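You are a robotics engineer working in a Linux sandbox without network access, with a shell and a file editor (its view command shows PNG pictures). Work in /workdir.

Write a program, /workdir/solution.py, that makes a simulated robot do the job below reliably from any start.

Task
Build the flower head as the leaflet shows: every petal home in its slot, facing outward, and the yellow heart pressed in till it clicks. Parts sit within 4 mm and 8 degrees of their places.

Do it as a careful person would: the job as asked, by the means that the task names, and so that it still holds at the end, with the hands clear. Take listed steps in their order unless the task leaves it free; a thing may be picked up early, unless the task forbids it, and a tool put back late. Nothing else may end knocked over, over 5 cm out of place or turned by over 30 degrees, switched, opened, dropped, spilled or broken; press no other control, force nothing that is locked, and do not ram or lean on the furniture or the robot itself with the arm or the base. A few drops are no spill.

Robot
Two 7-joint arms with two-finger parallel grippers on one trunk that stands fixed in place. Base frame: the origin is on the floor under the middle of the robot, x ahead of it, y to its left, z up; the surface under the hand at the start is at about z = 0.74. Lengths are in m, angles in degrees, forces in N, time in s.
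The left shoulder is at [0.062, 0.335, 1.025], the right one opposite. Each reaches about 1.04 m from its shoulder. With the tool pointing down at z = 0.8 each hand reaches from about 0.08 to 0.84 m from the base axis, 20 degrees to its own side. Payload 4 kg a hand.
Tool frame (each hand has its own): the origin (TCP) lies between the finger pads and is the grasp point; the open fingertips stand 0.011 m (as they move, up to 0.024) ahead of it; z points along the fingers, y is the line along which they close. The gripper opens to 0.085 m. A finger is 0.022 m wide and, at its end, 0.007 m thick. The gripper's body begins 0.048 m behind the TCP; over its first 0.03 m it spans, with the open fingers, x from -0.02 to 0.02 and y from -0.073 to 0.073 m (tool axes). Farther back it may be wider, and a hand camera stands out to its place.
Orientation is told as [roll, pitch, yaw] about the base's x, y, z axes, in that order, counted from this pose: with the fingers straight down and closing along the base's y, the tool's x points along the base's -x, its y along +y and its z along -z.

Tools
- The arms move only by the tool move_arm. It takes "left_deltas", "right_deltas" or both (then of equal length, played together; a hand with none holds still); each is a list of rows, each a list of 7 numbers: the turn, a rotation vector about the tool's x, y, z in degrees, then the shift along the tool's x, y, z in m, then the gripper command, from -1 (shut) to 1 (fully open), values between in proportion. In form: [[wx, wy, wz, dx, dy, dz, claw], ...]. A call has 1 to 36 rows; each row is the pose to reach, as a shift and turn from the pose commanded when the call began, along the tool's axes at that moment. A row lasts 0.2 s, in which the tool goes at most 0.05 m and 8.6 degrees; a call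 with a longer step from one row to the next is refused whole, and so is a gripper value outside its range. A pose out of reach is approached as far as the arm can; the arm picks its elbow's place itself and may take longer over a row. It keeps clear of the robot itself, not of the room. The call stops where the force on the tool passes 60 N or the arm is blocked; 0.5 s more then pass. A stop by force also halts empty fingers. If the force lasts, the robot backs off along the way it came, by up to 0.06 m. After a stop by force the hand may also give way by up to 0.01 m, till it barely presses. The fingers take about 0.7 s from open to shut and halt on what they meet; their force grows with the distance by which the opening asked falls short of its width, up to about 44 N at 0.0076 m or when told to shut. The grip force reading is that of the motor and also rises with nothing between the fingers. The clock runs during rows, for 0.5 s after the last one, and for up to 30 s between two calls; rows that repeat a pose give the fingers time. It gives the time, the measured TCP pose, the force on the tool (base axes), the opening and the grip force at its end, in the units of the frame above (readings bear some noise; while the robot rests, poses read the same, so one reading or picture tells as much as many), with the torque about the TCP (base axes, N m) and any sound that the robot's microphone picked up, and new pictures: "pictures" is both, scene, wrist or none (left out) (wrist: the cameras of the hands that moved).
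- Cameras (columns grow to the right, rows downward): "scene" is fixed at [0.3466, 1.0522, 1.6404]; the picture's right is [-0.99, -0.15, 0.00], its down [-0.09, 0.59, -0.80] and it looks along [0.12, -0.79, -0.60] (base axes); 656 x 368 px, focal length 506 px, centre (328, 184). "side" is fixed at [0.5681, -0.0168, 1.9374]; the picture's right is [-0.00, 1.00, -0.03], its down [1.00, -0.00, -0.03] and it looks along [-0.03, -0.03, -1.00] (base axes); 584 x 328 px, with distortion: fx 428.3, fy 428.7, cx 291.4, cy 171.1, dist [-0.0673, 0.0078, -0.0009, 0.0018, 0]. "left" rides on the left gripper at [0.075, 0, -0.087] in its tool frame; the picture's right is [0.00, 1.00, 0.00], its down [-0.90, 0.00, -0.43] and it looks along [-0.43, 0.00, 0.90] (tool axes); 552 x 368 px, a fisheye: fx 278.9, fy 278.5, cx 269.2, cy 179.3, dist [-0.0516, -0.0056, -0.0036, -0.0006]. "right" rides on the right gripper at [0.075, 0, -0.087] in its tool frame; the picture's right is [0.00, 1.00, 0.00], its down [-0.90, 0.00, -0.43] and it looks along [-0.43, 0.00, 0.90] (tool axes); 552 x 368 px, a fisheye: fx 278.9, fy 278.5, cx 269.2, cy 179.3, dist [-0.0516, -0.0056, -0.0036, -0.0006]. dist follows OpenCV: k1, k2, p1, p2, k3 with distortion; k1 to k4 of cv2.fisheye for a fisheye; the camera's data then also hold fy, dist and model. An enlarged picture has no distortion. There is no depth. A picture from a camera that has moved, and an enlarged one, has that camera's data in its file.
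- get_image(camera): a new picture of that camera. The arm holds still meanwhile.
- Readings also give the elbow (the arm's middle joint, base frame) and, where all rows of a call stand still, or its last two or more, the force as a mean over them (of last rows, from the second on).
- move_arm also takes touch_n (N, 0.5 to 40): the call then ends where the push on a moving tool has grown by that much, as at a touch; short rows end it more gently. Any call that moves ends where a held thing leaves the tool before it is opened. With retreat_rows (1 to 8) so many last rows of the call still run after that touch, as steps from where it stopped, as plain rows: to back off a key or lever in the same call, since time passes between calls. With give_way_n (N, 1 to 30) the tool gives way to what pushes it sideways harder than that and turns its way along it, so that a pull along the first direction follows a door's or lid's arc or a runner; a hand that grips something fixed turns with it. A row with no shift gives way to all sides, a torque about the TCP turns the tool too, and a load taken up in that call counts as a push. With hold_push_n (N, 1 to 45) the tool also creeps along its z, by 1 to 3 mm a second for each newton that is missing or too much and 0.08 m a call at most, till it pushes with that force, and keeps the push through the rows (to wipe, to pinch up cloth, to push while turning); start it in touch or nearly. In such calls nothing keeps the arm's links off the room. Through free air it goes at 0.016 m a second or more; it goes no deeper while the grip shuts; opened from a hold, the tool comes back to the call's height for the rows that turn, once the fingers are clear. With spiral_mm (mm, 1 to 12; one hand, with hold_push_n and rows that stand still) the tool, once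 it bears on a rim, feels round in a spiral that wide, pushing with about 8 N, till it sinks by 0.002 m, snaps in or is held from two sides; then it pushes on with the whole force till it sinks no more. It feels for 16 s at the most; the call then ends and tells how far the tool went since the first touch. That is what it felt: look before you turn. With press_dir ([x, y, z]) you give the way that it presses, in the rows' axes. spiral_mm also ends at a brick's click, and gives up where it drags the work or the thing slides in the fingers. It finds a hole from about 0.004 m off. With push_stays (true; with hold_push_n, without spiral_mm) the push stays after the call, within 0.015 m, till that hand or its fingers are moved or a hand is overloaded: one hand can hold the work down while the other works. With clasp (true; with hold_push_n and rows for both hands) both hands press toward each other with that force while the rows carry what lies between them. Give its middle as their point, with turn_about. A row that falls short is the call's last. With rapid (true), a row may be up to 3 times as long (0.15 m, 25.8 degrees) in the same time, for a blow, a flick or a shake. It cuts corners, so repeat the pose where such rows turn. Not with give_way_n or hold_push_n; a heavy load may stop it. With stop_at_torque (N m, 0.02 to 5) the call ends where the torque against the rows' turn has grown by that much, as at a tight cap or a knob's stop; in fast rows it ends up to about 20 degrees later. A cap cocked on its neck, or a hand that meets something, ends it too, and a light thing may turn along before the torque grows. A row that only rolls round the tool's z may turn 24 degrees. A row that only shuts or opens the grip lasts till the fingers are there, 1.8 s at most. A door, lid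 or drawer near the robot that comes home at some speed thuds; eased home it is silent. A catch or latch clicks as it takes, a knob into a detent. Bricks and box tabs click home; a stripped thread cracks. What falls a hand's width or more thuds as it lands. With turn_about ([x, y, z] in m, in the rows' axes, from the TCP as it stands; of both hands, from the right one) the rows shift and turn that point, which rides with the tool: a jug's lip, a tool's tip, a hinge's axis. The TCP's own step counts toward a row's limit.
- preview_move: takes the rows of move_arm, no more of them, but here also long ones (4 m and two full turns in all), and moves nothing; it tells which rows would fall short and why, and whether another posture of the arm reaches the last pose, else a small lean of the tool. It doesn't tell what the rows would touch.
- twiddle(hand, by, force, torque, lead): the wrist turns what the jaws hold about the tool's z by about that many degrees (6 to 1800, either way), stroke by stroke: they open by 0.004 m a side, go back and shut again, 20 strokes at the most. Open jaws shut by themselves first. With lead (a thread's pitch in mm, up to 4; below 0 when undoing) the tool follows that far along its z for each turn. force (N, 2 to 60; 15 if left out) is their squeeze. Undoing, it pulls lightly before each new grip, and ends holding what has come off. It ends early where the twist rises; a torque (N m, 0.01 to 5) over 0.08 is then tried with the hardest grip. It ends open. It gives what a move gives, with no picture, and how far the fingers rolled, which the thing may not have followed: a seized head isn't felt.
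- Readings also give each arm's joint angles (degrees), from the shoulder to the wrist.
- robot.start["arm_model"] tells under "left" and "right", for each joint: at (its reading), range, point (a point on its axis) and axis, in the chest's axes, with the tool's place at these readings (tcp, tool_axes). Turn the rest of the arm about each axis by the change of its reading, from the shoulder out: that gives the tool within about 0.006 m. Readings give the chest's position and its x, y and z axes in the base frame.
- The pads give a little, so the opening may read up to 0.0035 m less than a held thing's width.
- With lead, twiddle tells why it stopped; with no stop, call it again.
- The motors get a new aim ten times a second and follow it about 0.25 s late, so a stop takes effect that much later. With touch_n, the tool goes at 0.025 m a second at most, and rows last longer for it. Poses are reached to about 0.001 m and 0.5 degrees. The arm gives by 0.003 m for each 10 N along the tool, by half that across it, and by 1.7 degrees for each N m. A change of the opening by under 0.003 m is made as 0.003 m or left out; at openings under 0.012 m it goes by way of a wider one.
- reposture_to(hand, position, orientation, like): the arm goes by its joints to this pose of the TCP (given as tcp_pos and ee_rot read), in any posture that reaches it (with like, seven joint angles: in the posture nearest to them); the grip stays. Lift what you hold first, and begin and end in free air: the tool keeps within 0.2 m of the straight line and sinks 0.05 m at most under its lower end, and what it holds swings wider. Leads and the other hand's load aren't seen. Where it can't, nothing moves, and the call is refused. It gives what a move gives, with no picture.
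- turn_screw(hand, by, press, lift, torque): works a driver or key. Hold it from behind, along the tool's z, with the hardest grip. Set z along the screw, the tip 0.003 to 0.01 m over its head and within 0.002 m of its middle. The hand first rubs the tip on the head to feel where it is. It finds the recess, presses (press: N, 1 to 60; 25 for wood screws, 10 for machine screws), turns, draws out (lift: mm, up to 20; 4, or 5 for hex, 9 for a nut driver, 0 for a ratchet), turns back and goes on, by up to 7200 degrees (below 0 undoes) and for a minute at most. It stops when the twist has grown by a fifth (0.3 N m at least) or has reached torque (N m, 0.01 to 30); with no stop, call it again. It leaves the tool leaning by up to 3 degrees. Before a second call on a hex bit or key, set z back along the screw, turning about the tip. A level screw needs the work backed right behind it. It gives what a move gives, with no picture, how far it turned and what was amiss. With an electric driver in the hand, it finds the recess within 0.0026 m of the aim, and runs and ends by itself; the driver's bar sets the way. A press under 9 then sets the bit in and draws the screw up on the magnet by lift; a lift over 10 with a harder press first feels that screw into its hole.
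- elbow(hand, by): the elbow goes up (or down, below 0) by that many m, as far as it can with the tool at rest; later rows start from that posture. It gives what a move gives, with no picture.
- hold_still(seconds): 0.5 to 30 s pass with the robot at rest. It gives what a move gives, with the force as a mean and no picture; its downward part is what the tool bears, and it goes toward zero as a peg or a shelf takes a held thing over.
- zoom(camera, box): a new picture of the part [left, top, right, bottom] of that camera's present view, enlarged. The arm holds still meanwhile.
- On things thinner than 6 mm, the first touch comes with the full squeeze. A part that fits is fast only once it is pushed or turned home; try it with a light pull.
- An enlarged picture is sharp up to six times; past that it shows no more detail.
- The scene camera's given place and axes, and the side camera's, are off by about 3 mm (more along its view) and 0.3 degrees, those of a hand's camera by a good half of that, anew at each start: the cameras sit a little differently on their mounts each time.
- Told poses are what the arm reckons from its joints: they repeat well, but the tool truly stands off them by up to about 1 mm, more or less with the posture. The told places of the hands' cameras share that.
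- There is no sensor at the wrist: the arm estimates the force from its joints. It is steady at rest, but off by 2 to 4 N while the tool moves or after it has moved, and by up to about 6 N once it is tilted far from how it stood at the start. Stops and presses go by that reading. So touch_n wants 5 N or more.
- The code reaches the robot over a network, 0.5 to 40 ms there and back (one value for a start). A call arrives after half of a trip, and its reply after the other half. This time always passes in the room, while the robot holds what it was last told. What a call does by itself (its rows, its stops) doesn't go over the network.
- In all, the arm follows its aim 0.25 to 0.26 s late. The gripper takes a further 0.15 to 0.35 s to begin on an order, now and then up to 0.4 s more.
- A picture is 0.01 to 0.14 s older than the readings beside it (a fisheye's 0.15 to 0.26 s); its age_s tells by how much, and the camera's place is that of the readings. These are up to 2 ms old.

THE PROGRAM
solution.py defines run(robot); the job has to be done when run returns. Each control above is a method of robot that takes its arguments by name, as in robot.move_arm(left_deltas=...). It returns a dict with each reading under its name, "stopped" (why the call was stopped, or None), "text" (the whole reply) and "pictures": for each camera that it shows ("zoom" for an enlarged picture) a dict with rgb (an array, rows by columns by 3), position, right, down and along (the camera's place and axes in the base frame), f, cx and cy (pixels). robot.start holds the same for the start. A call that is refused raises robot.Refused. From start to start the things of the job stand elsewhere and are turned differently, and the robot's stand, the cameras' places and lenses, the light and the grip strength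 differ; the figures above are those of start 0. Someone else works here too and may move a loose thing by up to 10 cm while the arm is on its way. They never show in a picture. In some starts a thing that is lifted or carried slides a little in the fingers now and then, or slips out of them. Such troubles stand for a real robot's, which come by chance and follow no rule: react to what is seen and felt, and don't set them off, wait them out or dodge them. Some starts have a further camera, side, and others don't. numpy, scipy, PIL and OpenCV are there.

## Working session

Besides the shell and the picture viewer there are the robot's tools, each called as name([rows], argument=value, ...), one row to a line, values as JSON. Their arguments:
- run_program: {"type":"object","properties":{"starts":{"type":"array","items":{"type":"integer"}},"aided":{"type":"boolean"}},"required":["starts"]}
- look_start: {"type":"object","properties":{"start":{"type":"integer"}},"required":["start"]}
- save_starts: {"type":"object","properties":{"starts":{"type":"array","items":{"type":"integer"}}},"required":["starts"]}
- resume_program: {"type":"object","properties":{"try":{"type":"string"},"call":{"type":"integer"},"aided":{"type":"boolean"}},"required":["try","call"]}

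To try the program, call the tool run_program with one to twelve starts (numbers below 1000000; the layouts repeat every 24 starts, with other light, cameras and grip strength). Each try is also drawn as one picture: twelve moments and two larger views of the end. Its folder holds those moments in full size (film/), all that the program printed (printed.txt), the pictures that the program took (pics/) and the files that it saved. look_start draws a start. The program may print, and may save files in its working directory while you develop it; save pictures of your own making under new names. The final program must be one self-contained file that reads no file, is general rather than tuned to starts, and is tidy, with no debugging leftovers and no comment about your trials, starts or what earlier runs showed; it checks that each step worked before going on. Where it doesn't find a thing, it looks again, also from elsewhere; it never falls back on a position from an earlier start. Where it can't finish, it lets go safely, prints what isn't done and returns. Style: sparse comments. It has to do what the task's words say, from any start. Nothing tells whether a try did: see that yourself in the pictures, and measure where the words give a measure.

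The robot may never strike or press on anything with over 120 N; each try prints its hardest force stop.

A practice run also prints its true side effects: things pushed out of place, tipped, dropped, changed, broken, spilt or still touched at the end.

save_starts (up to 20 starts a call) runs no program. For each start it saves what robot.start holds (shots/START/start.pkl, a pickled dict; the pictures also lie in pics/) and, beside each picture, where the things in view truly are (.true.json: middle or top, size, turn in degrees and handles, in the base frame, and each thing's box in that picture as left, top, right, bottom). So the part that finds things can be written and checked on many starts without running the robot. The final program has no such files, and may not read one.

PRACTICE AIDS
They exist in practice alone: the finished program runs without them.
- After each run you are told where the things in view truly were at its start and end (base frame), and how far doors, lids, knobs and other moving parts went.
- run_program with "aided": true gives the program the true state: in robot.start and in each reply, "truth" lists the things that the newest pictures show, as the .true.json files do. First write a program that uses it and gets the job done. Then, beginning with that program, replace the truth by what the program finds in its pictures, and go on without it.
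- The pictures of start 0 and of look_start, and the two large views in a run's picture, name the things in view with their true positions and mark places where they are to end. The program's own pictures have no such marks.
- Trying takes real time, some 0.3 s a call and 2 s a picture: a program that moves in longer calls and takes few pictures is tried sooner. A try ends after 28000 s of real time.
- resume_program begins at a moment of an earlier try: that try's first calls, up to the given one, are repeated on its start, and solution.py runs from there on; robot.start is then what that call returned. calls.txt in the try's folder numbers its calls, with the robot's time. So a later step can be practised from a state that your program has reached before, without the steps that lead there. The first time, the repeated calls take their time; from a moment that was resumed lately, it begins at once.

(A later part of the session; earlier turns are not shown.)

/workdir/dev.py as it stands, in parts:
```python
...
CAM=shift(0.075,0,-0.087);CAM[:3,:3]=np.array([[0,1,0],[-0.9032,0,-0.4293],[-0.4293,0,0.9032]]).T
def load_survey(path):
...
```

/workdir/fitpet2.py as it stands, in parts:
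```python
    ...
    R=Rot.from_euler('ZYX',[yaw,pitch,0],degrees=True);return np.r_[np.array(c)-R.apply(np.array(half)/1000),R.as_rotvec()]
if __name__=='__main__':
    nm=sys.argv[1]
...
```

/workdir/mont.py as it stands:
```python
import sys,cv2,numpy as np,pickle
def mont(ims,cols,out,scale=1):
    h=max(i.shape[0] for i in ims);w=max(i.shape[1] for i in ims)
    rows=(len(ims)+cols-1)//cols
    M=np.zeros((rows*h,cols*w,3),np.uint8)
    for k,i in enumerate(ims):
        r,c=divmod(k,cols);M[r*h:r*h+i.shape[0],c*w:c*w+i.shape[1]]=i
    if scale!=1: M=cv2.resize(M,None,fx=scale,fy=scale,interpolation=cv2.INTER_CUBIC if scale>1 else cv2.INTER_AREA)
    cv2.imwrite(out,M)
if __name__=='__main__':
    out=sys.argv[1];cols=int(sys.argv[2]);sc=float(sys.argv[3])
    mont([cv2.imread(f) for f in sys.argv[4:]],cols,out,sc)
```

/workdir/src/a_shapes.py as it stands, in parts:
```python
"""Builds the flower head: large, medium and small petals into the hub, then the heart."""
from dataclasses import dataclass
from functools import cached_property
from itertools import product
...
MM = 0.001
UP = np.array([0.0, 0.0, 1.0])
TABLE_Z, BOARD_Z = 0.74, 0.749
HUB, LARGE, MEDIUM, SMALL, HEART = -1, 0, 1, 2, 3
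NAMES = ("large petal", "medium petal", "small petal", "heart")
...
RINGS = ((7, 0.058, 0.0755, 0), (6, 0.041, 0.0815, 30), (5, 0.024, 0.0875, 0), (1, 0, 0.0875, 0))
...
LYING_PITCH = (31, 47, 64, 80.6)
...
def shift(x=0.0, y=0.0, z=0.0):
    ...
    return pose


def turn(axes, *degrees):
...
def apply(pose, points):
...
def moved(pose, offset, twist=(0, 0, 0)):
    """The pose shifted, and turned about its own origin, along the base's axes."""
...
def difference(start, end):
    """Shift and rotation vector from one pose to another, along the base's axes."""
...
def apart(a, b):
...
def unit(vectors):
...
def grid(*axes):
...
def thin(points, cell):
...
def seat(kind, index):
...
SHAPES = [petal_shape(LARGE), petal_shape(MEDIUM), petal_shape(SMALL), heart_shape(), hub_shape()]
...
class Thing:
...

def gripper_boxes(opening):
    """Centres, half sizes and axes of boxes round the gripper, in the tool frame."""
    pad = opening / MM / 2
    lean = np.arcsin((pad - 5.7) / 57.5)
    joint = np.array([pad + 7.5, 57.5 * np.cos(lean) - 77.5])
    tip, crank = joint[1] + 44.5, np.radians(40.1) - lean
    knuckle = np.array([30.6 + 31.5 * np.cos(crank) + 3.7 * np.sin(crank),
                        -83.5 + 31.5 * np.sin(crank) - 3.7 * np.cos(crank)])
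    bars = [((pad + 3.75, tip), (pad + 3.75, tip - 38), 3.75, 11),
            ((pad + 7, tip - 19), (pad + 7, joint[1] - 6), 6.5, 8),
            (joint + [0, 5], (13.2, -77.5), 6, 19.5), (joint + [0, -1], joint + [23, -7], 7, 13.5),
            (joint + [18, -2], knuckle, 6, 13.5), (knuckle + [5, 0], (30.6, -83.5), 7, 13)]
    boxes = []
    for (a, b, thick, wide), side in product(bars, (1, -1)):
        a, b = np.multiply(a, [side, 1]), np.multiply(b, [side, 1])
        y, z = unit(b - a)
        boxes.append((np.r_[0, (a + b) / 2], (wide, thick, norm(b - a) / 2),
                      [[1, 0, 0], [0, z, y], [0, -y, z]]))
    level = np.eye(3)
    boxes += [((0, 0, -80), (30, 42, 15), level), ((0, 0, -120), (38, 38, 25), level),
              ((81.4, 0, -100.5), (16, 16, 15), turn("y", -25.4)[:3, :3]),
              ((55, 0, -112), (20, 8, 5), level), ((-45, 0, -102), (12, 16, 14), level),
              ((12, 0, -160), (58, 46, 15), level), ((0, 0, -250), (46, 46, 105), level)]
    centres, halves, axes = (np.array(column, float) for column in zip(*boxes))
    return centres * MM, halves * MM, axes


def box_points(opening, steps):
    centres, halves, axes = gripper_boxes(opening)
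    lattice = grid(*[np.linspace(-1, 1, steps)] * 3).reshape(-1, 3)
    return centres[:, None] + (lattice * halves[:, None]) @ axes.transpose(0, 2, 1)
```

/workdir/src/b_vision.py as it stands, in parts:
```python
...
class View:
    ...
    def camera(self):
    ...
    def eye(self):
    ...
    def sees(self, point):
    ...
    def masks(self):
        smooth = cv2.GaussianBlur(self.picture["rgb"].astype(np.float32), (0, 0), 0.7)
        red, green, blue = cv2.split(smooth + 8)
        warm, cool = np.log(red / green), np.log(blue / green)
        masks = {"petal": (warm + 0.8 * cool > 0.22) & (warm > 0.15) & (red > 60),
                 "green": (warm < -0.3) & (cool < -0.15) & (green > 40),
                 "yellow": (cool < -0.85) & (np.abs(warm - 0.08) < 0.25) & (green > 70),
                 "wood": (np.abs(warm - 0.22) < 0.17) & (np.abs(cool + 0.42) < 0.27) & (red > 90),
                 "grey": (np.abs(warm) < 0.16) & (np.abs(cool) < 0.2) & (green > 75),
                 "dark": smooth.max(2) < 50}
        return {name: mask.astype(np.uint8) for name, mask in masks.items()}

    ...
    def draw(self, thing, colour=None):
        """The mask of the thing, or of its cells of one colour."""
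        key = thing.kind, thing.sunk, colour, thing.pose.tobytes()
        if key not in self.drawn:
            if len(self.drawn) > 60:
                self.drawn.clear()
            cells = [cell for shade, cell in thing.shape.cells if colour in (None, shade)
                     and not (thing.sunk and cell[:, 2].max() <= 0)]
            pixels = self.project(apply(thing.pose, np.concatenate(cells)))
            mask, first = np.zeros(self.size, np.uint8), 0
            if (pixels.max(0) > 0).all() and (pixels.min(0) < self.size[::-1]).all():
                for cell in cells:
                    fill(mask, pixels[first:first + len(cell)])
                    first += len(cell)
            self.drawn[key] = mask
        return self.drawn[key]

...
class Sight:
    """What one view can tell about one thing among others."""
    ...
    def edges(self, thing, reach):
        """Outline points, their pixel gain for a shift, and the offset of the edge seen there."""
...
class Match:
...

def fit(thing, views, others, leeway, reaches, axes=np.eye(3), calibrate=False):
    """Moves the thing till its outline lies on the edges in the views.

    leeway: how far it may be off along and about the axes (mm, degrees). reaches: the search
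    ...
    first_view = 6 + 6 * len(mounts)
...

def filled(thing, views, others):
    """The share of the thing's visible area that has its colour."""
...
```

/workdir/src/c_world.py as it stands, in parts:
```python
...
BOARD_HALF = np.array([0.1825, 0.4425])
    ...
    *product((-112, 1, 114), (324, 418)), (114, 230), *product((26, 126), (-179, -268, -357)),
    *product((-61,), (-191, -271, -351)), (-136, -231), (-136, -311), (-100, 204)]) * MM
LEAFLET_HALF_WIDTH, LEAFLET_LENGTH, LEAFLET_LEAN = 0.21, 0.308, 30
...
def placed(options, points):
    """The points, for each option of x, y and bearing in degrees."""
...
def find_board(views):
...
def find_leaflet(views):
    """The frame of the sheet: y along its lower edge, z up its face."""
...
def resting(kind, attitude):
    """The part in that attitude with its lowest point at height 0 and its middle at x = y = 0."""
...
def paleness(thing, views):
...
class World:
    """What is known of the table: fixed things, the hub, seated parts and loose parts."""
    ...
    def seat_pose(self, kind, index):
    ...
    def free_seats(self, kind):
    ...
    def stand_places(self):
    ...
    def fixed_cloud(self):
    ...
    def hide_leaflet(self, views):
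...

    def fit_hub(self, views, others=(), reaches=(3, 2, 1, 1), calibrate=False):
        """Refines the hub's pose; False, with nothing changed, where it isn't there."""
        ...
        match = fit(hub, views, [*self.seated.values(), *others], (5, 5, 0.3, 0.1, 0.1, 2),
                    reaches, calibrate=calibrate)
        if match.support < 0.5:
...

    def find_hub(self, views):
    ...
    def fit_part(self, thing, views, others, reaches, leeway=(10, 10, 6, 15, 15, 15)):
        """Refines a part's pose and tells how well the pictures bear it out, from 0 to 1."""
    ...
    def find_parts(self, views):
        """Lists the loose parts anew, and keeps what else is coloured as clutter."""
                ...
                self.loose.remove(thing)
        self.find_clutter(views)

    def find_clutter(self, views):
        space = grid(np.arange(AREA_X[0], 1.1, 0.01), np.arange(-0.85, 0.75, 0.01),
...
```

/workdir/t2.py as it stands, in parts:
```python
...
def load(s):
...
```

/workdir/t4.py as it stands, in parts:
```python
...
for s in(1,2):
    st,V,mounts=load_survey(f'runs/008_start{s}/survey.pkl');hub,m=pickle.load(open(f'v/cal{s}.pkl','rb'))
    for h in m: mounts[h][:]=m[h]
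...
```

View /workdir/v/a.png

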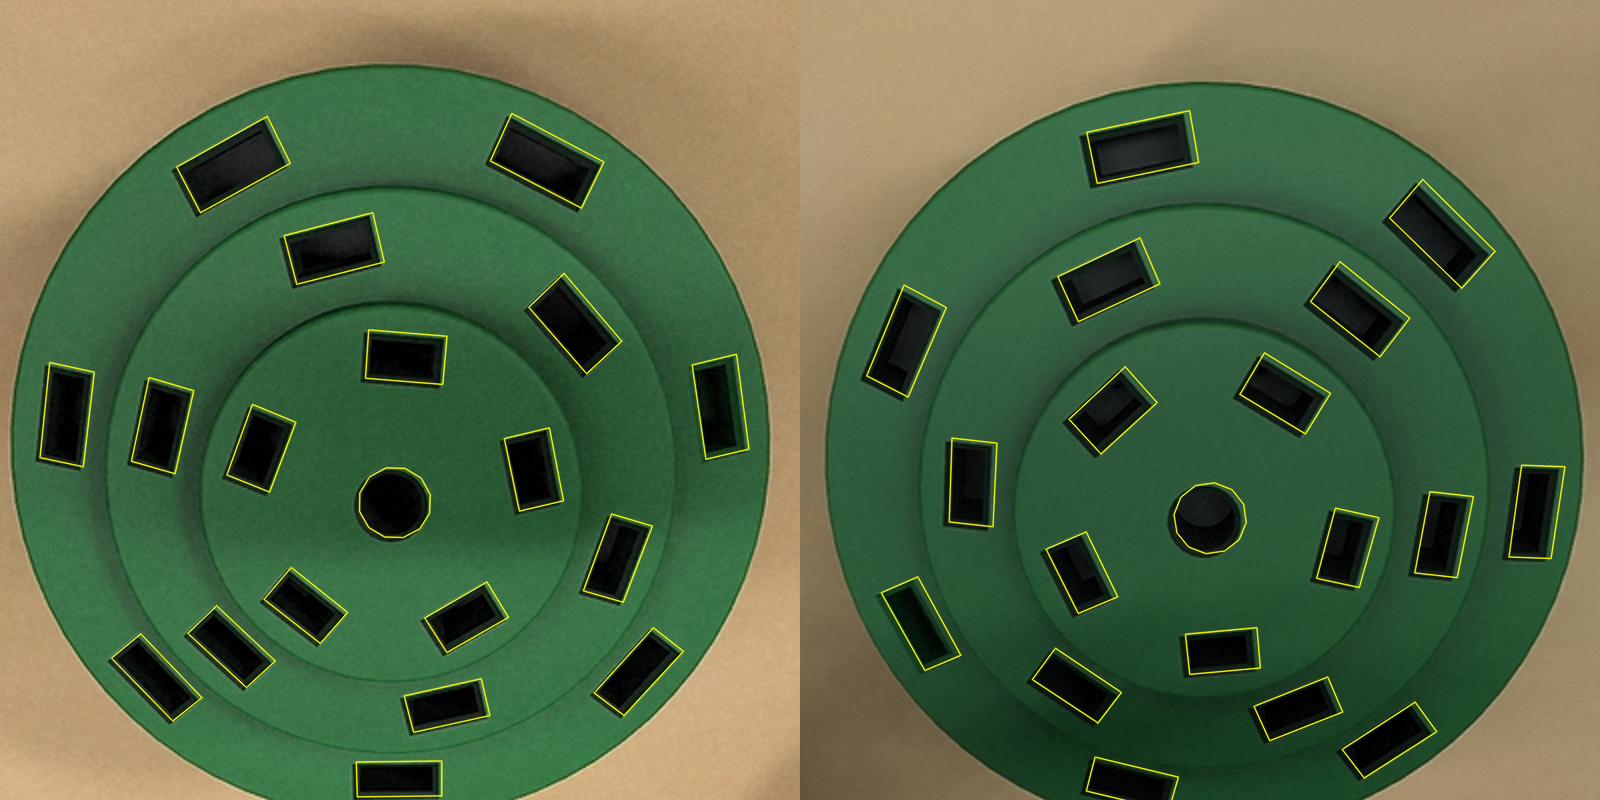

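```bash
cd /workdir && python3 - <<'EOF'
import re
p='src/b_vision.py';s=open(p).read()
s=s.replace('''"yellow": (cool < -0.85) & (np.abs(warm - 0.08) < 0.25) & (green > 70),''','''"yellow": (cool + 1.5 * np.abs(warm) < -0.38) & (np.abs(warm) < 0.3),''')
s=s.replace('''                 "grey": (np.abs(warm) < 0.16) & (np.abs(cool) < 0.2) & (green > 75),
                 "dark": smooth.max(2) < 50}''','''                 "grey": (np.abs(warm) < 0.16) & (np.abs(cool) < 0.2) & (green > 75)}''')
a=s.index('def fit(');b=s.index('def filled(')
s=s[:a]+'''def fit(thing, views, others, leeway, reaches, axes=np.eye(3), slop=0.7, mount=None):
    """Moves the thing till its outline lies on the edges in the views.

    leeway: how far it may be off along and about the axes (mm, degrees). reaches: the search
    width of each round (mm). slop: how far each camera may be off (mm). A mount that is given
    is corrected too."""
    sights = [Sight(view, thing, others) for view in views]
    sigma = np.r_[np.multiply(leeway[:3], MM), np.radians(leeway[3:]), [2 * MM] * 3, [0.003] * 3,
                  np.repeat(np.broadcast_to(slop, len(views)), 3) * MM]
    whiten = np.diag(1 / sigma)
    whiten[:6, :6] = whiten[:6, :6] @ np.kron(np.eye(2), axes.T)
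    prior, start, drift = whiten.T @ whiten, thing.pose, np.zeros(len(sigma))
    for reach in np.multiply(reaches, MM):
        rows, offsets, blurs = [], [], []
        for n, sight in enumerate(sights):
            own = slice(12 + 3 * n, 15 + 3 * n)
            seen = Thing(thing.kind, moved(thing.pose, drift[own]), thing.sunk)
            points, gains, offset = sight.edges(seen, reach)
            row = np.zeros((len(points), len(sigma)))
            row[:, :6] = np.c_[gains, np.cross(points - seen.pose[:3, 3], gains)]
            row[:, own] = gains
            if mount is not None:
                axes = sight.view.camera[:3, :3]
                row[:, 6:12] = -np.c_[gains @ axes, np.cross(points - sight.view.eye, gains) @ axes]
            rows.append(row)
            offsets.append(offset)
            blurs.append(np.full(len(points), 0.45 + 0.25 * MM * sight.scale))
        rows, offsets, blurs = map(np.concatenate, (rows, offsets, blurs))
        count, found = len(offsets), ~np.isnan(offsets)
        rows, offsets = rows[found] / blurs[found, None], offsets[found] / blurs[found]
        drift[:6] = difference(start, thing.pose)
        if mount is not None:
            drift[6:12] = difference(np.eye(4), mount)
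        step = np.zeros(len(sigma))
        for slack in (4, 2, 1, 1):
            misses = offsets - rows @ step
            weights = 0.5 / (1 + (misses / max(1, slack * reach / (5 * MM))) ** 2)
            normal = rows.T @ (rows * weights[:, None]) + prior
            step = np.linalg.solve(normal, rows.T @ (weights * offsets) - prior @ drift)
        drift += step
        thing.pose = moved(thing.pose, step[:3], step[3:6])
        if mount is not None:
            mount[:] = mount @ moved(np.eye(4), step[6:9], step[9:12])
    hits = np.sum(np.abs(offsets - rows @ step) < 1.3)
    return Match(hits / max(count, 12), count, inv(normal)[:6, :6])


'''+s[b:]
s=s.replace('key = thing.kind, thing.sunk, colour, thing.pose.tobytes()','key = thing.kind, thing.sunk, colour, thing.pose.tobytes(), self.mount.tobytes()')
open(p,'w').write(s)
p='src/c_world.py';s=open(p).read()
s=s.replace('reaches=(3, 2, 1, 1), calibrate=False)','reaches=(4, 3, 2, 1, 1), mount=None)').replace('reaches, calibrate=calibrate)','reaches, mount=mount)')
s=s.replace('''        self.find_clutter(views)

''','''        self.settle_board()
        self.find_clutter(views)

    def settle_board(self):
        """Standing petals show more exactly than the board's edges where the stands are."""
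        feet = np.array([t.pose[:3, 3] for t in self.loose if t.sunk and t.kind != HEART])
        if len(feet) < 4:
            return
        for _ in range(2):
            stands = self.stand_places()
            misses = feet - stands[norm(feet[:, None] - stands, axis=2).argmin(1)]
            arms = np.cross(UP, feet - misses - self.board[:3, 3])
            rows = np.c_[np.tile(np.eye(2), (len(feet), 1)), arms[:, :2].ravel()]
            x, y, angle = np.linalg.solve(rows.T @ rows + 0.01 * np.eye(3),
                                          rows.T @ misses[:, :2].ravel())
            self.board = moved(self.board, (x, y, 0), angle * UP)

''')
s=s.replace('''(-136, -311), (-100, 204)]) * MM''','''(-136, -311), (-100, 204)]) * MM''')
open(p,'w').write(s)
p='src/a_shapes.py';s=open(p).read()
s=s.replace('from functools import cached_property','from functools import cache, cached_property').replace('from dataclasses import dataclass','from copy import copy\nfrom dataclasses import dataclass')
s=s.replace('def gripper_boxes(opening):','@cache\ndef gripper_boxes(opening):').replace('def box_points(opening, steps):','@cache\ndef box_points(opening, steps):')
open(p,'w').write(s)
EOF
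cat > src/d_arms.py <<'EOF'
# ---------------------------------------------------------------- arms

UPPER_ARM, FOREARM, HAND = 0.4208, 0.3143, 0.3095
JOINT_LOW = np.array([-175, -126, -175, 2, -175, -117, -175.0])
JOINT_HIGH = np.array([175, 126, 175, 145, 175, 117, 175.0])
DOWN = turn("y", 180)
CAMERA = shift(0.075, 0, -0.087) @ turn("YZ", -25.42, 90)
OPEN, FINGERTIP = 0.085, 0.0235
HAND_BALLS = np.array([[0, 0, -0.015, 0.05], [0, 0, -0.07, 0.075], [0.08, 0, -0.1, 0.03],
                       [0.012, 0, -0.15, 0.07], [0, 0, -0.21, 0.05], [0, 0, -0.26, 0.05]])
POSTS = np.array([[x, y, z, 0.05] for x, y, top in ((0.06, 0.33, 1), (0.06, -0.33, 1), (-0.03, 0, 2))
                  for z in np.arange(0.72, top, 0.05)])


def zyz(axes):
    return np.degrees(np.c_[np.arctan2(axes[:, 1, 2], axes[:, 0, 2]),
                            np.arccos(np.clip(axes[:, 2, 2], -1, 1)),
                            np.arctan2(axes[:, 2, 1], -axes[:, 2, 0])])


def ball_gap(a, b):
    return (norm(a[:, None, :3] - b[:, :3], axis=2) - a[:, 3:] - b[:, 3]).min()


class Arm:
    """Kinematics and present state of one arm."""

    def __init__(self, name, start):
        self.name, self.side = name, 1 if name == "left" else -1
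        self.shoulder = np.array([0.06, 0.33 * self.side, 1.025])
        self.signs = np.array([-self.side, 1, self.side, 1, self.side, 1, self.side])
        self.lens, self.mount = start["pictures"][name], np.eye(4)
        self.read(start)
        self.aim, self.opening = self.tool, OPEN
        self.held = self.in_hand = None

    def read(self, reply):
        position, angles, self.width, force, joints = (reply[f"{self.name}_{key}"] for key in (
            "tcp_pos", "ee_rot", "grip_width", "ft_force", "joint angles"))
        self.tool = shift(*position) @ turn("xyz", *angles) @ DOWN
        self.force, self.joints = np.array(force), np.array(joints)

    def forward(self, joints):
        """The tool's pose, and balls (x, y, z, radius) round the links and the hand."""
        angles = joints * self.signs
        upper = turn("ZYZ", *angles[:3])
        fore = upper @ turn("y", angles[3])
        tool = fore @ turn("ZYZ", *angles[4:6], angles[6] + 180)
        elbow = self.shoulder + UPPER_ARM * upper[:3, 2]
        wrist = elbow + FOREARM * fore[:3, 2]
        tool[:3, 3] = wrist + HAND * tool[:3, 2]
        links = np.r_[np.linspace(self.shoulder, elbow, 8)[3:-1], np.linspace(elbow, wrist, 7)]
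        return tool, np.r_[np.c_[links, np.full(len(links), 0.058)],
                           np.c_[apply(tool, HAND_BALLS[:, :3]), HAND_BALLS[:, 3]]]

    def postures(self, tool):
        """Joint angles all round the elbow's circle, each with a cost; None out of reach."""
        wrist = tool[:3, 3] - HAND * tool[:3, 2]
        span = norm(wrist - self.shoulder)
        if not 0.26 < span < UPPER_ARM + FOREARM - 0.012:
            return None
        axis = (wrist - self.shoulder) / span
        along = (span ** 2 + UPPER_ARM ** 2 - FOREARM ** 2) / (2 * span)
        up = unit(UP - axis * axis[2])
        swivel = np.radians(np.arange(-70, 71, 7))[:, None]
        upper = along * axis + np.sqrt(UPPER_ARM ** 2 - along ** 2) * (
            np.cos(swivel) * up + np.sin(swivel) * np.cross(up, axis))
        upper, fore = upper / UPPER_ARM, (span * axis - upper) / FOREARM
        hinge = unit(np.cross(upper, fore))
        first = zyz(np.stack([np.cross(hinge, upper), hinge, upper], 2))
        last = zyz(np.stack([np.cross(hinge, fore), hinge, fore], 1) @ tool[:3, :3] * [-1, -1, 1])
        bend = np.degrees(np.arccos((upper * fore).sum(1)))
        joints = np.concatenate([np.c_[shoulder, bend, last]
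                                 for shoulder in (first, first * [1, -1, 1] + [180, 0, 180])])
        joints = (joints * self.signs + 180) % 360 - 180
        margin = np.minimum(joints - JOINT_LOW, JOINT_HIGH - joints)
        cost = ((np.maximum(0, 22 - margin) ** 2).sum(1) / 150 + np.tile(swivel[:, 0], 2) ** 2 / 2
                + np.maximum(0, 18 - np.abs(joints[:, [1, 5]])).sum(1) / 12
                + (np.abs(joints[:, [0, 2, 4]] / 130) ** 4).sum(1) + 0.3 * (joints[:, 1] < 0)
                + np.maximum(0, span - 0.7) * 40)
        return joints, np.where(margin.min(1) < 6, np.inf, cost)

    def reach(self, *tools):
        """Cost and joint angles of the posture at the first pose that serves all the poses."""
        options = [self.postures(tool) for tool in tools]
        if any(option is None for option in options):
            return np.inf, None
        joints = options[0][0]
        costs = np.max([np.where(np.abs(q - joints).max(1) < 60, c, np.inf) for q, c in options], 0)
        best = np.argmin(costs + np.abs(joints - self.joints)[:, :6].max(1) / 300)
        if any(ball_gap(self.forward(q[best])[1], POSTS) < 0.03 for q, _ in options):
            return np.inf, None
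        return costs[best], joints[best]


def gaps(tool, opening, cloud, offsets=np.zeros((1, 3)), enough=0.008):
    """The room between gripper and points, for each shift of the tool along its own axes."""
    centres, halves, axes = gripper_boxes(opening)
    low, high = offsets.min(0), offsets.max(0)
    local = (cloud - tool[:3, 3]) @ tool[:3, :3]
    local = local[((local > low - [0.06, 0.095, 0.36] - enough)
                   & (local < high + [0.105, 0.095, 0.025] + enough)).all(1)]
    room = np.full(len(offsets), enough)
    for centre, half, frame in zip(centres, halves, axes) if len(local) else ():
        points, shifts = (local - centre) @ frame, offsets @ frame
        points = points[((points > shifts.min(0) - half - enough)
                         & (points < shifts.max(0) + half + enough)).all(1)]
        if len(points):
            outside = np.maximum.reduce([np.abs(points[:, k] - shifts[:, k:k + 1]) - half[k]
                                         for k in range(3)])
            room = np.minimum(room, outside.min(1))
    return room


def swept_gaps(tool, opening, cloud, offsets, way):
    """The least room along a way of further shifts."""
    return np.min([gaps(tool, opening, cloud, offsets + step) for step in way], 0)


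def floor_gaps(world, tool, opening, offsets):
    corners = box_points(opening, 2).reshape(-1, 3)
    points = apply(tool, corners + offsets[:, None])
    return (points[..., 2] - world.floor(points)).min(1)


def tightness(room, least=1 * MM):
    return np.where(room < least, np.inf, (np.maximum(0, least + 3.5 * MM - room) / (2.5 * MM)) ** 2)


def tilt(tool):
    return np.degrees(np.arccos(np.clip(-tool[2, 2], -1, 1)))


def raised(tool, height):
    return moved(tool, height * UP)


def backed(tool, distance):
    return tool @ shift(z=-distance)


def facing(target, bearing, elevation, distance, off_axis):
    """The tool pose whose camera sees the target from there, off_axis degrees toward its fingers."""
    line = shift(*target) @ turn("ZY", bearing, 90 - elevation) @ shift(z=distance)
    return line @ turn("y", -off_axis) @ DOWN @ turn("z", 180) @ shift(*-CAMERA[:3, 3])


EOF
cat > src/e_plans.py <<'EOF'
# ---------------------------------------------------------------- planning

HOVER = 0.08
LOOK_BACK = 0.055
CARRY_Z = 0.885
HELD_WIDTH = (0.0128, 0.0128, 0.0128, 0.039)
APPROACH = [np.array([0, 0, -back]) for back in (0, 0.008, 0.018, 0.03, 0.045)]


@dataclass(eq=False)
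class Grip:
    """A direction from which to take a part, with the shifts of the tool that suit it."""
    lean: float
    taken: np.ndarray  # the tool in the part's frame before the fingers shut
    settled: np.ndarray  # and once they have squared the part up
    offsets: np.ndarray
    costs: np.ndarray
    skew: bool


def grip_frame(kind, lean, spin, flip, roll, twist):
    middle = shift(z=0.03 if kind == HEART else 0.01)
    return (turn("z", spin) @ middle @ turn("y", -lean) @ DOWN @ turn("XZ", roll, twist + flip)
            @ shift(z=0.004 * (kind == HEART) - FINGERTIP))


@cache
def make_grip(kind, lean, spin, flip, roll, twist):
    taken = grip_frame(kind, lean, spin, flip, roll, twist)
    settled = grip_frame(kind, lean, spin, flip, 0, 0)
    offsets = grid(np.arange(-8, 8.1, 2), [0], np.arange(-3, 7.6, 1.5)).reshape(-1, 3) * MM
    if kind == HEART:
        face = grid([0], [0], np.arange(23, 44)).reshape(-1, 3) * MM
        blade = np.zeros((0, 3))
    else:
        face = grid([-2, 0, 2], [0], np.arange(1, 20, 2)).reshape(-1, 3) * MM
        blade = SHAPES[kind].cloud
        blade = blade[(blade[:, 0] > 3.2 * MM) & (np.abs(blade[:, 1]) > 5.5 * MM)]
    local = apply(inv(settled), face) - offsets[:, None]
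    inside = np.minimum(0.011 - np.abs(local[..., 0]), FINGERTIP - local[..., 2])
    cover = np.clip(inside / (2.5 * MM), 0, 1).mean(1)
    room = np.minimum(gaps(settled, HELD_WIDTH[kind], blade, offsets),
                      swept_gaps(taken, HELD_WIDTH[kind] + 0.012, blade, offsets, APPROACH))
    costs = (0.5 * tightness(room, 0) + 6 * np.maximum(0, 0.62 - cover)
             + np.abs(offsets[:, 0]) * 20 + (abs(roll) + abs(twist)) / 6)
    good = np.isfinite(costs) & (cover > 0.28)
    return Grip(lean, taken, settled, offsets[good], costs[good], bool(roll or twist))


@dataclass
class Taking:
    arm: Arm
    part: Thing
    grip: Grip
    tool: np.ndarray
    opening: float
    costs: np.ndarray  # for each of the grip's offsets
    way_in: list  # shifts along the base's axes, from the hover down to the place to look from
    way_out: list

    def best_tool(self):
        return self.tool @ shift(*self.grip.offsets[self.costs.argmin()])


@dataclass
class Plan:
    cost: float
    taking: Taking
    direct: bool


class Planner:
    """Chooses hand, grip and destination in a given world."""

    def __init__(self, world, arms, failures, bold=False):
        self.world, self.arms, self.failures, self.bold = world, arms, failures, bold
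        self.fixed = world.fixed_cloud()
        self.firm = np.concatenate([self.fixed, world.hub.cloud,
                                    *(thing.cloud for thing in world.seated.values())])
        self.spots = {}

    def cloud(self, without):
        loose = [] if self.bold else [t.cloud for t in self.world.loose if t is not without]
        return np.concatenate([self.firm, *loose])

    def later(self, part):
        """The planner for the time when only one seat is left for that part."""
        world = copy(self.world)
        world.loose = [t for t in world.loose if t.kind >= part.kind]
        world.seated = {(kind, index): Thing(kind, world.seat_pose(kind, index), True)
                        for kind in range(part.kind + 1) for index in range(RINGS[kind][0])}
        del world.seated[part.kind, self.world.free_seats(part.kind)[0]]
        return Planner(world, self.arms, self.failures)

    def grips(self, part, direct, skew):
        upright = part.kind == HEART and abs(part.pose[2, 2]) > 0.9
        leans = range(-10, 51, 10) if direct else range(-180, 180, 15)
        spins = range(0, 360, 30) if upright else [0]
        flips = [0] if direct or upright else [0, 180]
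        skews = ((15, 0), (-15, 0), (28, 0), (-28, 0), (0, 20), (0, -20)) if skew else [(0, 0)]
        for lean, spin, flip, (roll, twist) in product(leans, spins, flips, skews):
            key = part.kind, lean, spin, flip, roll, twist
            if tilt(part.pose @ grip_frame(*key)) < 66 and len(make_grip(*key).offsets):
                yield make_grip(*key)

    def takings(self, part, grips, arms=None):
        cloud = self.cloud(part)
        cloud = cloud[norm(cloud - part.middle, axis=1) < 0.55]
        near = cKDTree(cloud[norm(cloud - part.middle, axis=1) < 0.25])
        body = part.cloud[part.shape.cloud[:, 2] > 0] if part.sunk else part.cloud
        for grip in grips:
            tool, width = part.pose @ grip.taken, HELD_WIDTH[part.kind]
            back = -tool[:3, 2]
            free = UP * (0.022 if part.sunk else 0.008)
            for detour in (0, 0.06, 0.12):
                look = back * LOOK_BACK
                corner = back * max(LOOK_BACK, detour)
                way_in = [corner + UP * max(0, CARRY_Z - tool[2, 3] - corner[2]), corner, look]
                corner = free + back * detour
                way_out = [free, corner, corner + UP * max(0.02, CARRY_Z - tool[2, 3] - corner[2])]
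                costs = {arm: arm.reach(moved(tool, way_in[0]), tool, moved(tool, way_out[2]))[0]
                         for arm in arms or self.arms}
                if min(costs.values()) == np.inf:
                    break
                inward, outward = (np.linspace(way[:-1], way[1:], 6).reshape(-1, 3)
                                   for way in (np.array(way_in), np.array(way_out)))
                if (gaps(tool, 0.06, cloud, inward @ tool[:3, :3]).min() > 0.006
                        and gaps(tool, width, cloud, outward @ tool[:3, :3]).min() > 0.002
                        and near.query(body[::2] + outward[:, None],
                                       distance_upper_bound=0.01)[0].min() > 1.5 * MM):
                    yield from self.openings(part, grip, tool, cloud, costs, way_in, way_out)
                    break

    def openings(self, part, grip, tool, cloud, reach_costs, way_in, way_out):
        width = HELD_WIDTH[part.kind]
        floor = floor_gaps(self.world, tool, width, grip.offsets)
        shut = np.minimum(floor, gaps(tool, width, cloud, grip.offsets))
        choices = []
        for spare, cost in [(0.024, 0)] if grip.skew else ((0.016, 0), (0.008, 0.7)):
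            room = swept_gaps(tool, width + spare, cloud, grip.offsets, APPROACH)
            room = np.minimum(room, floor_gaps(self.world, tool, width + spare, grip.offsets))
            costs = tightness(np.minimum(shut, room)) + grip.costs + cost + (tilt(tool) / 55) ** 2
            choices.append((costs.min(), width + spare, costs))
        _, opening, costs = min(choices, key=lambda choice: choice[0])
        for arm, cost in reach_costs.items():
            cost += 2 * sum(who is arm and how is grip and norm(where - part.middle) < 0.03
                            for who, how, where in self.failures)
            if np.isfinite(cost + costs.min()):
                yield Taking(arm, part, grip, tool, opening, costs + cost, way_in, way_out)

    def placing_costs(self, arm, kind, tool, offsets, cloud, least=1 * MM):
        """The cost of lowering the tool to that pose, letting go and backing off."""
        cost, joints = arm.reach(raised(tool, HOVER), tool, raised(backed(tool, 0.03), 0.05))
        if cost == np.inf or tilt(tool) > 66:
            return np.full(len(offsets), np.inf)
        rises = np.outer((0.012, 0.03, 0.055, HOVER), tool[2, :3])
        room = np.minimum.reduce([
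            swept_gaps(tool, HELD_WIDTH[kind], cloud, offsets, rises),
            swept_gaps(tool, release_width(kind), cloud, offsets, APPROACH[:4]),
            floor_gaps(self.world, tool, release_width(kind), offsets)])
        return cost + tightness(room, least) + (tilt(tool) / 35) ** 2

    def seats(self, kind):
        if kind == HEART:
            return [(0, turn("z", spin)) for spin in range(0, 360, 24)]
        return [(index, np.eye(4)) for index in self.world.free_seats(kind)]

    def best_seat(self, arm, part, grip_pose, offsets, costs, least=1 * MM):
        """Costs over the offsets, and the index and spin, of the seat that suits the grip best."""
        cloud, best = self.cloud(part), (np.full(len(offsets), np.inf), None, None)
        cloud = cloud[(norm(cloud - self.world.hub.middle, axis=1) < 0.5) & (cloud[:, 2] > 0.8)]
        options = []
        for index, spin in self.seats(part.kind):
            tool = self.world.seat_pose(part.kind, index) @ spin @ grip_pose
            options.append((arm.reach(tool)[0], index, spin, tool))
        for cost, index, spin, tool in sorted(options, key=lambda option: option[0])[:4]:
            if cost < np.inf:
                total = costs + self.placing_costs(arm, part.kind, tool, offsets, cloud, least)
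                if total.min() < best[0].min():
                    best = total, index, spin
        return best

    def direct_plan(self, part, takings=None):
        best = None
        takings = self.takings(part, self.grips(part, True, False)) if takings is None else takings
        for taking in sorted(takings, key=lambda t: t.costs.min() + (t.grip.lean / 35) ** 2):
            grip = taking.grip
            if best and taking.costs.min() + (grip.lean / 35) ** 2 > best.cost - 0.2:
                break
            taking.costs = self.best_seat(taking.arm, part, grip.settled, grip.offsets,
                                          taking.costs)[0]
            if taking.costs.min() < (best.cost if best else np.inf):
                best = Plan(taking.costs.min(), taking, True)
        return best

    def free_spots(self, part):
        """Places on the board where the part can lie and later be taken straight to its seat."""
        if part in self.spots:
            return self.spots[part]
        world, shape = self.world, part.shape
        rest = shift(z=BOARD_Z) @ resting(part.kind, turn("y", LYING_PITCH[part.kind]))
        body = thin(apply(rest, shape.cloud) * [1, 1, 0], 0.008)
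        handle = apply(rest, [[0, 0, 0.03 if part.kind == HEART else 0.008]]) * [1, 1, 0]
        others = [t.cloud for t in world.loose if t is not part]
        flat = cKDTree(thin(np.concatenate([self.fixed, *others]) * [1, 1, 0], 3 * MM))
        places = apply(world.board, grid(*(np.arange(0.03 - half, half - 0.02, 0.015)
                                           for half in BOARD_HALF), [0]).reshape(-1, 3))[:, :2]
        places = places[norm(places - world.hub.pose[:2, 3], axis=1) > 0.165]
        options = np.c_[np.repeat(places, 12, 0), np.tile(np.arange(12) * 30, len(places))]
        room = flat.query(placed(options, handle))[0][:, 0] - 0.014
        options, room = options[room > 0.006], room[room > 0.006]
        room = np.minimum(room, flat.query(placed(options, body))[0].min(1))
        wrists = placed(options, np.array([[0.16, 0, 0]]))[:, 0]
        spans = np.min([norm((wrists - arm.shoulder)[:, :2], axis=1) for arm in self.arms], 0)
        from_hub = norm(placed(options, handle)[:, 0, :2] - world.hub.pose[:2, 3], axis=1)
        merit = (np.minimum(room, 0.016) * 120 - np.abs(spans - 0.42) * 5
                 - np.maximum(0, 0.2 - from_hub) * 30 + 10 * np.minimum(0, room - 0.003) / MM)
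        later, found = self.later(part), []
        later.world.loose = [t for t in later.world.loose if t is not part]
        for _ in range(30):
            if len(found) >= 7 or not len(merit) or merit.max() < -5:
                break
            x, y, bearing = options[merit.argmax()]
            pose = shift(x, y) @ turn("z", bearing) @ rest
            plan = later.direct_plan(Thing(part.kind, pose))
            if plan:
                found.append((plan.cost - merit.max() + 2, pose))
            merit[(norm(options[:, :2] - [x, y], axis=1) < 0.06)
                  & (np.cos(np.radians(options[:, 2] - bearing)) > 0.6)] = -np.inf
        self.spots[part] = sorted(found, key=lambda spot: spot[0])
        return self.spots[part]

    def best_spot(self, arm, part, grip_pose, offsets, costs):
        """Costs over the offsets, the pose to let go in and the pose in which it will lie."""
        cloud, best = self.cloud(part), (np.full(len(offsets), np.inf), None, None)
        for spot_cost, rest in self.free_spots(part):
            for pitch in (0, -15, -30, 20, -45, 40, 60):
                extra = spot_cost + abs(pitch) / 15
                if costs.min() + extra >= best[0].min() or LYING_PITCH[part.kind] + pitch < 10:
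                    continue
                pivot = shift(*(part.shape.middle if pitch > 0 else (0, 0, -0.015)))
                pose = rest @ pivot @ turn("y", pitch) @ inv(pivot)
                pose = raised(pose, BOARD_Z + MM - apply(pose, part.shape.cloud)[:, 2].min())
                total = costs + extra + self.placing_costs(arm, part.kind, pose @ grip_pose,
                                                           offsets, cloud)
                if total.min() < best[0].min():
                    best = total, pose, rest
        return best

    def staging_plan(self, part, takings=None):
        if takings is None:
            plans = (self.staging_plan(part, self.takings(part, self.grips(part, False, skew)))
                     for skew in (False, True))
            return next(filter(None, plans), None)
        best = None
        for taking in sorted(takings, key=lambda t: t.costs.min())[:4 if best else 14]:
            if best and taking.costs.min() > first_cost + 1:
                break
            first_cost = first_cost if best else taking.costs.min()
            taking.costs = self.best_spot(taking.arm, part, taking.grip.settled,
                                          taking.grip.offsets, taking.costs)[0]
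            if taking.costs.min() < (best.cost if best else np.inf):
                best = Plan(taking.costs.min(), taking, False)
        return best


def release_width(kind):
    return round(HELD_WIDTH[kind] + (0.007 if kind == HEART else 0.0055), 4)


EOF
cat > t3.py <<'EOF'
from dev import *
def truth_middle(t):
    c=np.concatenate([c for _,c in t.shape.cells]);return apply(t.pose,(c.min(0)+c.max(0))/2)
def report(w,truth,vs,verbose=False):
    for t in w.loose:
        near=[v for v in vs if v.sees(t.middle)]
        c=truth_middle(t);k=[x for x in truth if norm(np.array(x['centre'])-c)<0.02]
        sc=w.fit_part(t,near,w.others(t),(2,));e=Rotation.from_matrix(t.pose[:3,:3]).as_euler('ZYX',degrees=True)
        err=(c-k[0]['centre'])*1000 if k else None
        if verbose or sc<0.7 or (k and (norm(err)>3.5 or k[0]['name'][:4]!=NAMES[t.kind][:4])):
            print('  ',NAMES[t.kind][:5],int(t.sunk),len(near),round(sc,2),'pale',round(paleness(t,near),2),c,e.round(),(k[0]['name'][:5],err.round(1),k[0]['yaw'],k[0]['tilt']) if k else '')
    print('  counts',[sum(t.kind==k for t in w.loose) for k in range(4)],'clutter',len(w.clutter))
if __name__=='__main__':
  for s in range(3):
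    st,V,mounts=load_survey(f'runs/008_start{s}/survey.pkl');vs=[v for n,v in V.items() if n[0]=='s']
    w=World();w.board=find_board(vs);w.leaflet=find_leaflet(vs);w.hide_leaflet(vs);w.find_hub(vs)
    for h in mounts: print(w.fit_hub([v for n,v in V.items() if h in n and v.sees(w.hub.middle)],mount=mounts[h]),w.hub.pose[:3,3]*1000,difference(np.eye(4),mounts[h])*([1000]*3+[57.3]*3))
    w.find_parts(vs);report(w,st['truth'],vs)
    P=w.stand_places();d=np.array([t.pose[:3,3]-P[norm(P-t.pose[:3,3],axis=1).argmin()] for t in w.loose if t.sunk]);print('  stand off',np.median(d,0)*1000,d.std(0)*1000)
    pickle.dump((st,w),open(f'v/world{s}.pkl','wb'))
EOF
cat > t5.py <<'EOF'
from dev import *
print(np.abs(CAMERA-CAM).max())
for s in map(int,sys.argv[1:]):
    st,w=pickle.load(open(f'v/world{s}.pkl','rb'));arms=[Arm(h,st) for h in('left','right')]
    print([np.round(apart(a.forward(a.joints)[0],a.tool),3) for a in arms])
    P=Planner(w,arms,[])
    for t in sorted(w.loose,key=lambda t:t.kind):
        t0=time.time();L=P.later(t);p=L.direct_plan(t);t1=time.time();q=None
        if not p or p.cost>6: q=P.staging_plan(t)
        f=lambda p:p and (round(p.cost,1),p.taking.arm.name[0],p.taking.grip.lean,p.taking.grip.skew,round(tilt(p.taking.tool)),(p.taking.grip.offsets[p.taking.costs.argmin()]*1000)[::2],round(p.taking.opening,3))
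        print(NAMES[t.kind][:5],int(t.sunk),t.pose[:3,3],f(p),'|',f(q),round(t1-t0,2),round(time.time()-t1,1),[round(c,1) for c,_ in P.spots.get(t,[])])
EOF
python3 t3.py; python3 t5.py 0 1 2
```

```text
True [573.754 -50.269 748.104] [-0.91   0.865  0.314 -0.053 -0.05   0.017]
True [574.071 -49.821 748.123] [ 0.67   0.152 -0.18   0.067  0.067 -0.015]
   heart 0 7 0.59 pale 0.0 [0.568 0.113 0.768] [-25.  81.  -2.] 
  counts [7, 6, 5, 1] clutter 1714
  stand off [-0.016  0.051 -2.128] [0.262 0.641 0.561]
True [468.364  84.528 748.83 ] [ 1.092  2.214 -0.    -0.027 -0.04   0.014]
True [467.573  86.449 748.862] [-0.406 -0.552  0.799  0.099 -0.115 -0.045]
  counts [7, 6, 5, 1] clutter 1968
  stand off [ 0.001 -0.058 -0.869] [0.119 0.288 0.488]
True [402.524  76.501 749.097] [ 0.417  0.375  1.141  0.202 -0.067  0.019]
True [402.597  77.951 749.087] [ 0.087 -1.758 -0.809  0.042 -0.061 -0.076]
  counts [7, 6, 4, 1] clutter 2007
  stand off [-0.088  0.329 -1.395] [0.292 0.906 0.637]
4.956923328147678e-05
[array([0.005, 0.068]), array([0.016, 0.103])]
large 1 [0.44  0.369 0.762] (np.float64(1.3), 'l', 0, False, 1, array([0. , 1.5]), 0.029) | None 0.2 0.0 []
large 1 [0.666 0.276 0.763] (np.float64(1.2), 'l', 0, False, 2, array([0. , 1.5]), 0.029) | None 0.26 0.0 []
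large 0 [0.719 0.391 0.754] None | None 0.1 1.4 []
large 1 [0.666 0.182 0.763] (np.float64(1.2), 'l', 0, False, 3, array([0., 3.]), 0.029) | None 0.28 0.0 []
large 1 [0.553 0.37  0.763] (np.float64(1.3), 'l', 0, False, 2, array([0. , 1.5]), 0.029) | None 0.17 0.0 []
large 1 [0.441 0.276 0.763] (np.float64(1.1), 'l', 0, False, 2, array([0., 3.]), 0.029) | None 0.26 0.0 []
large 1 [0.553 0.276 0.763] (np.float64(1.3), 'l', 0, False, 2, array([0. , 1.5]), 0.029) | None 0.28 0.0 []
mediu 1 [ 0.679 -0.407  0.763] (np.float64(1.4), 'r', -10, False, 12, array([6. , 1.5]), 0.029) | None 0.3 0.0 []
mediu 1 [ 0.579 -0.406  0.763] (np.float64(1.4), 'r', -10, False, 12, array([6. , 1.5]), 0.029) | None 0.28 0.0 []
mediu 1 [ 0.679 -0.317  0.764] (np.float64(1.3), 'r', -10, False, 12, array([6. , 1.5]), 0.029) | None 0.25 0.0 []
mediu 1 [ 0.579 -0.317  0.764] (np.float64(1.3), 'r', -10, False, 12, array([6. , 1.5]), 0.029) | None 0.28 0.0 []
mediu 1 [ 0.679 -0.228  0.764] (np.float64(1.3), 'r', -10, False, 12, array([6. , 1.5]), 0.029) | None 0.3 0.0 []
mediu 1 [ 0.579 -0.228  0.764] (np.float64(1.3), 'r', -10, False, 12, array([6. , 1.5]), 0.029) | None 0.31 0.0 []
small 0 [ 0.4   -0.255  0.76 ] None | (np.float64(8.4), 'l', 60, True, 17, array([0., 0.]), 0.037) 0.17 5.4 [np.float64(3.1), np.float64(3.8), np.float64(4.0), np.float64(4.2), np.float64(4.2), np.float64(5.2), np.float64(6.0)]
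small 0 [ 0.41  -0.399  0.756] None | (np.float64(4.7), 'r', 75, False, 8, array([-6. ,  4.5]), 0.029) 0.1 3.1 [np.float64(3.4), np.float64(3.5), np.float64(3.8), np.float64(3.9), np.float64(4.2), np.float64(5.2), np.float64(5.3)]
small 0 [ 0.435 -0.035  0.757] None | (np.float64(3.6), 'r', 60, False, 5, array([2. , 4.5]), 0.029) 0.25 3.6 [np.float64(3.5), np.float64(3.8), np.float64(4.0), np.float64(4.2), np.float64(4.2), np.float64(5.2), np.float64(5.7)]
small 0 [ 0.478 -0.495  0.755] (np.float64(6.4), 'r', 20, False, 47, array([4. , 1.5]), 0.029) | (np.float64(3.6), 'r', 60, False, 7, array([2. , 4.5]), 0.029) 0.13 3.5 [np.float64(3.5), np.float64(3.8), np.float64(4.0), np.float64(4.2), np.float64(4.2), np.float64(5.2), np.float64(5.7)]
small 1 [ 0.492 -0.32   0.765] (np.float64(2.3), 'r', 10, False, 7, array([4., 3.]), 0.029) | None 0.34 0.0 []
heart 0 [0.552 0.12  0.765] None | (np.float64(1.9), 'l', 75, False, 6, array([ 0. , -1.5]), 0.055) 0.01 4.9 [np.float64(1.9), np.float64(1.9), np.float64(2.1), np.float64(2.1), np.float64(2.9), np.float64(3.6), np.float64(4.5)]
[array([0.005, 0.099]), array([0.016, 0.066])]
large 1 [0.573 0.47  0.764] (np.float64(0.9), 'l', 0, False, 2, array([0., 3.]), 0.029) | None 0.18 0.0 []
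large 1 [0.573 0.376 0.765] (np.float64(0.9), 'l', -10, False, 12, array([2. , 1.5]), 0.029) | None 0.31 0.0 []
large 1 [0.46  0.376 0.764] (np.float64(0.9), 'l', 0, False, 2, array([0., 3.]), 0.029) | None 0.27 0.0 []
large 1 [0.46  0.47  0.764] (np.float64(0.9), 'l', 0, False, 2, array([0., 3.]), 0.029) | None 0.21 0.0 []
large 1 [0.573 0.282 0.764] (np.float64(0.9), 'l', 0, False, 2, array([0., 3.]), 0.029) | None 0.28 0.0 []
large 1 [0.347 0.376 0.764] (np.float64(1.6), 'r', -10, False, 12, array([6. , 1.5]), 0.029) | None 0.26 0.0 []
large 0 [0.299 0.505 0.753] (np.float64(1.2), 'l', 0, False, 33, array([0., 3.]), 0.029) | None 0.26 0.0 []
mediu 1 [ 0.585 -0.305  0.765] (np.float64(1.3), 'r', -10, False, 12, array([6. , 1.5]), 0.029) | None 0.37 0.0 []
mediu 1 [ 0.485 -0.305  0.765] (np.float64(1.3), 'r', -10, False, 12, array([6. , 1.5]), 0.029) | None 0.24 0.0 []
mediu 1 [ 0.485 -0.216  0.765] (np.float64(1.3), 'r', -10, False, 12, array([6. , 1.5]), 0.029) | None 0.23 0.0 []
mediu 1 [ 0.485 -0.128  0.765] (np.float64(1.3), 'r', -10, False, 12, array([6. , 1.5]), 0.029) | None 0.36 0.0 []
mediu 1 [ 0.585 -0.128  0.765] (np.float64(1.3), 'r', -10, False, 12, array([6. , 1.5]), 0.029) | None 0.36 0.0 []
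mediu 0 [ 0.756 -0.257  0.753] None | (np.float64(6.4), 'r', 45, True, 15, array([4. , 4.5]), 0.037) 0.09 9.0 [np.float64(3.7), np.float64(3.7), np.float64(4.0), np.float64(4.0), np.float64(4.2), np.float64(4.5), np.float64(5.6)]
small 0 [ 0.376 -0.339  0.758] None | (np.float64(3.9), 'l', 75, False, 13, array([-4. ,  4.5]), 0.029) 0.27 5.4 [np.float64(3.1), np.float64(3.6), np.float64(4.4), np.float64(4.5), np.float64(5.0), np.float64(5.4), np.float64(7.1)]
small 0 [ 0.314 -0.002  0.758] None | (np.float64(4.6), 'l', 60, False, 2, array([2. , 4.5]), 0.029) 0.15 6.7 [np.float64(4.2), np.float64(4.5), np.float64(4.6), np.float64(4.7), np.float64(5.0), np.float64(5.4), np.float64(7.1)]
small 0 [ 0.283 -0.092  0.758] None | (np.float64(3.3), 'l', 60, False, 8, array([2. , 4.5]), 0.029) 0.13 6.1 [np.float64(3.2), np.float64(4.2), np.float64(4.5), np.float64(4.6), np.float64(4.7), np.float64(5.0), np.float64(7.1)]
small 0 [0.337 0.093 0.758] None | (np.float64(5.0), 'r', 60, False, 8, array([-2.,  3.]), 0.029) 0.4 6.5 [np.float64(4.2), np.float64(4.5), np.float64(4.6), np.float64(4.7), np.float64(5.0), np.float64(5.4), np.float64(7.1)]
small 0 [ 0.281 -0.361  0.756] (np.float64(3.7), 'r', 10, False, 58, array([6. , 4.5]), 0.029) | None 0.24 0.0 []
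heart 0 [0.42  0.253 0.765] None | (np.float64(2.4), 'l', 90, False, 10, array([ 0. , -1.5]), 0.055) 0.09 5.7 [np.float64(1.8), np.float64(2.0), np.float64(2.1), np.float64(2.3), np.float64(2.8), np.float64(2.9), np.float64(3.6)]
[array([0.009, 0.089]), array([0.015, 0.043])]
large 1 [0.573 0.42  0.763] (np.float64(1.2), 'l', 0, False, 1, array([0., 3.]), 0.029) | None 0.22 0.0 []
large 1 [0.461 0.326 0.764] (np.float64(1.2), 'l', 0, False, 1, array([0., 3.]), 0.029) | None 0.32 0.0 []
large 1 [0.348 0.326 0.763] (np.float64(1.2), 'r', -10, False, 12, array([2. , 1.5]), 0.029) | None 0.29 0.0 []
large 1 [0.46  0.42  0.764] (np.float64(1.1), 'l', 0, False, 1, array([0., 3.]), 0.029) | None 0.26 0.0 []
large 1 [0.348 0.42  0.763] (np.float64(2.2), 'l', 10, False, 9, array([0., 0.]), 0.029) | None 0.21 0.0 []
large 1 [0.573 0.232 0.764] (np.float64(1.1), 'l', 0, False, 2, array([0., 3.]), 0.029) | None 0.33 0.0 []
large 0 [0.707 0.296 0.757] (np.float64(3.3), 'l', 30, False, 3, array([-6. ,  1.5]), 0.029) | None 0.16 0.0 []
mediu 1 [ 0.586 -0.356  0.764] (np.float64(1.3), 'r', -10, False, 12, array([6. , 1.5]), 0.029) | None 0.23 0.0 []
mediu 1 [ 0.585 -0.267  0.765] (np.float64(1.3), 'r', -10, False, 12, array([6. , 1.5]), 0.029) | None 0.24 0.0 []
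mediu 0 [ 0.278 -0.083  0.751] (np.float64(2.9), 'r', 10, False, 31, array([ 4., -3.]), 0.029) | None 0.63 0.0 []
mediu 1 [ 0.485 -0.178  0.765] (np.float64(1.3), 'r', -10, False, 12, array([6. , 1.5]), 0.029) | None 0.4 0.0 []
mediu 1 [ 0.485 -0.356  0.764] (np.float64(1.3), 'r', -10, False, 12, array([6. , 1.5]), 0.029) | None 0.38 0.0 []
mediu 1 [ 0.585 -0.178  0.765] (np.float64(1.3), 'r', -10, False, 12, array([6. , 1.5]), 0.029) | None 0.35 0.0 []
small 0 [ 0.471 -0.315  0.76 ] (np.float64(2.6), 'r', 10, False, 43, array([4. , 4.5]), 0.029) | None 0.75 0.0 []
small 0 [ 0.45  -0.124  0.759] (np.float64(3.1), 'l', 10, False, 53, array([4. , 4.5]), 0.029) | None 0.45 0.0 []
small 0 [ 0.299 -0.265  0.756] (np.float64(5.8), 'l', 20, False, 47, array([4. , 1.5]), 0.021) | None 0.21 0.0 []
small 0 [ 0.397 -0.418  0.758] (np.float64(6.9), 'r', 10, False, 57, array([8., 0.]), 0.021) | (np.float64(7.3), 'r', 75, False, 35, array([-8. ,  1.5]), 0.021) 0.45 6.3 [np.float64(3.1), np.float64(3.5), np.float64(3.7), np.float64(4.0), np.float64(4.2), np.float64(4.2), np.float64(4.3)]
heart 1 [0.359 0.208 0.765] None | (np.float64(6.0), 'r', 0, False, 6, array([ 0., -3.]), 0.055) 2.21 9.7 [np.float64(1.9), np.float64(2.1), np.float64(2.2), np.float64(2.4), np.float64(2.5), np.float64(2.7), np.float64(2.9)]
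```

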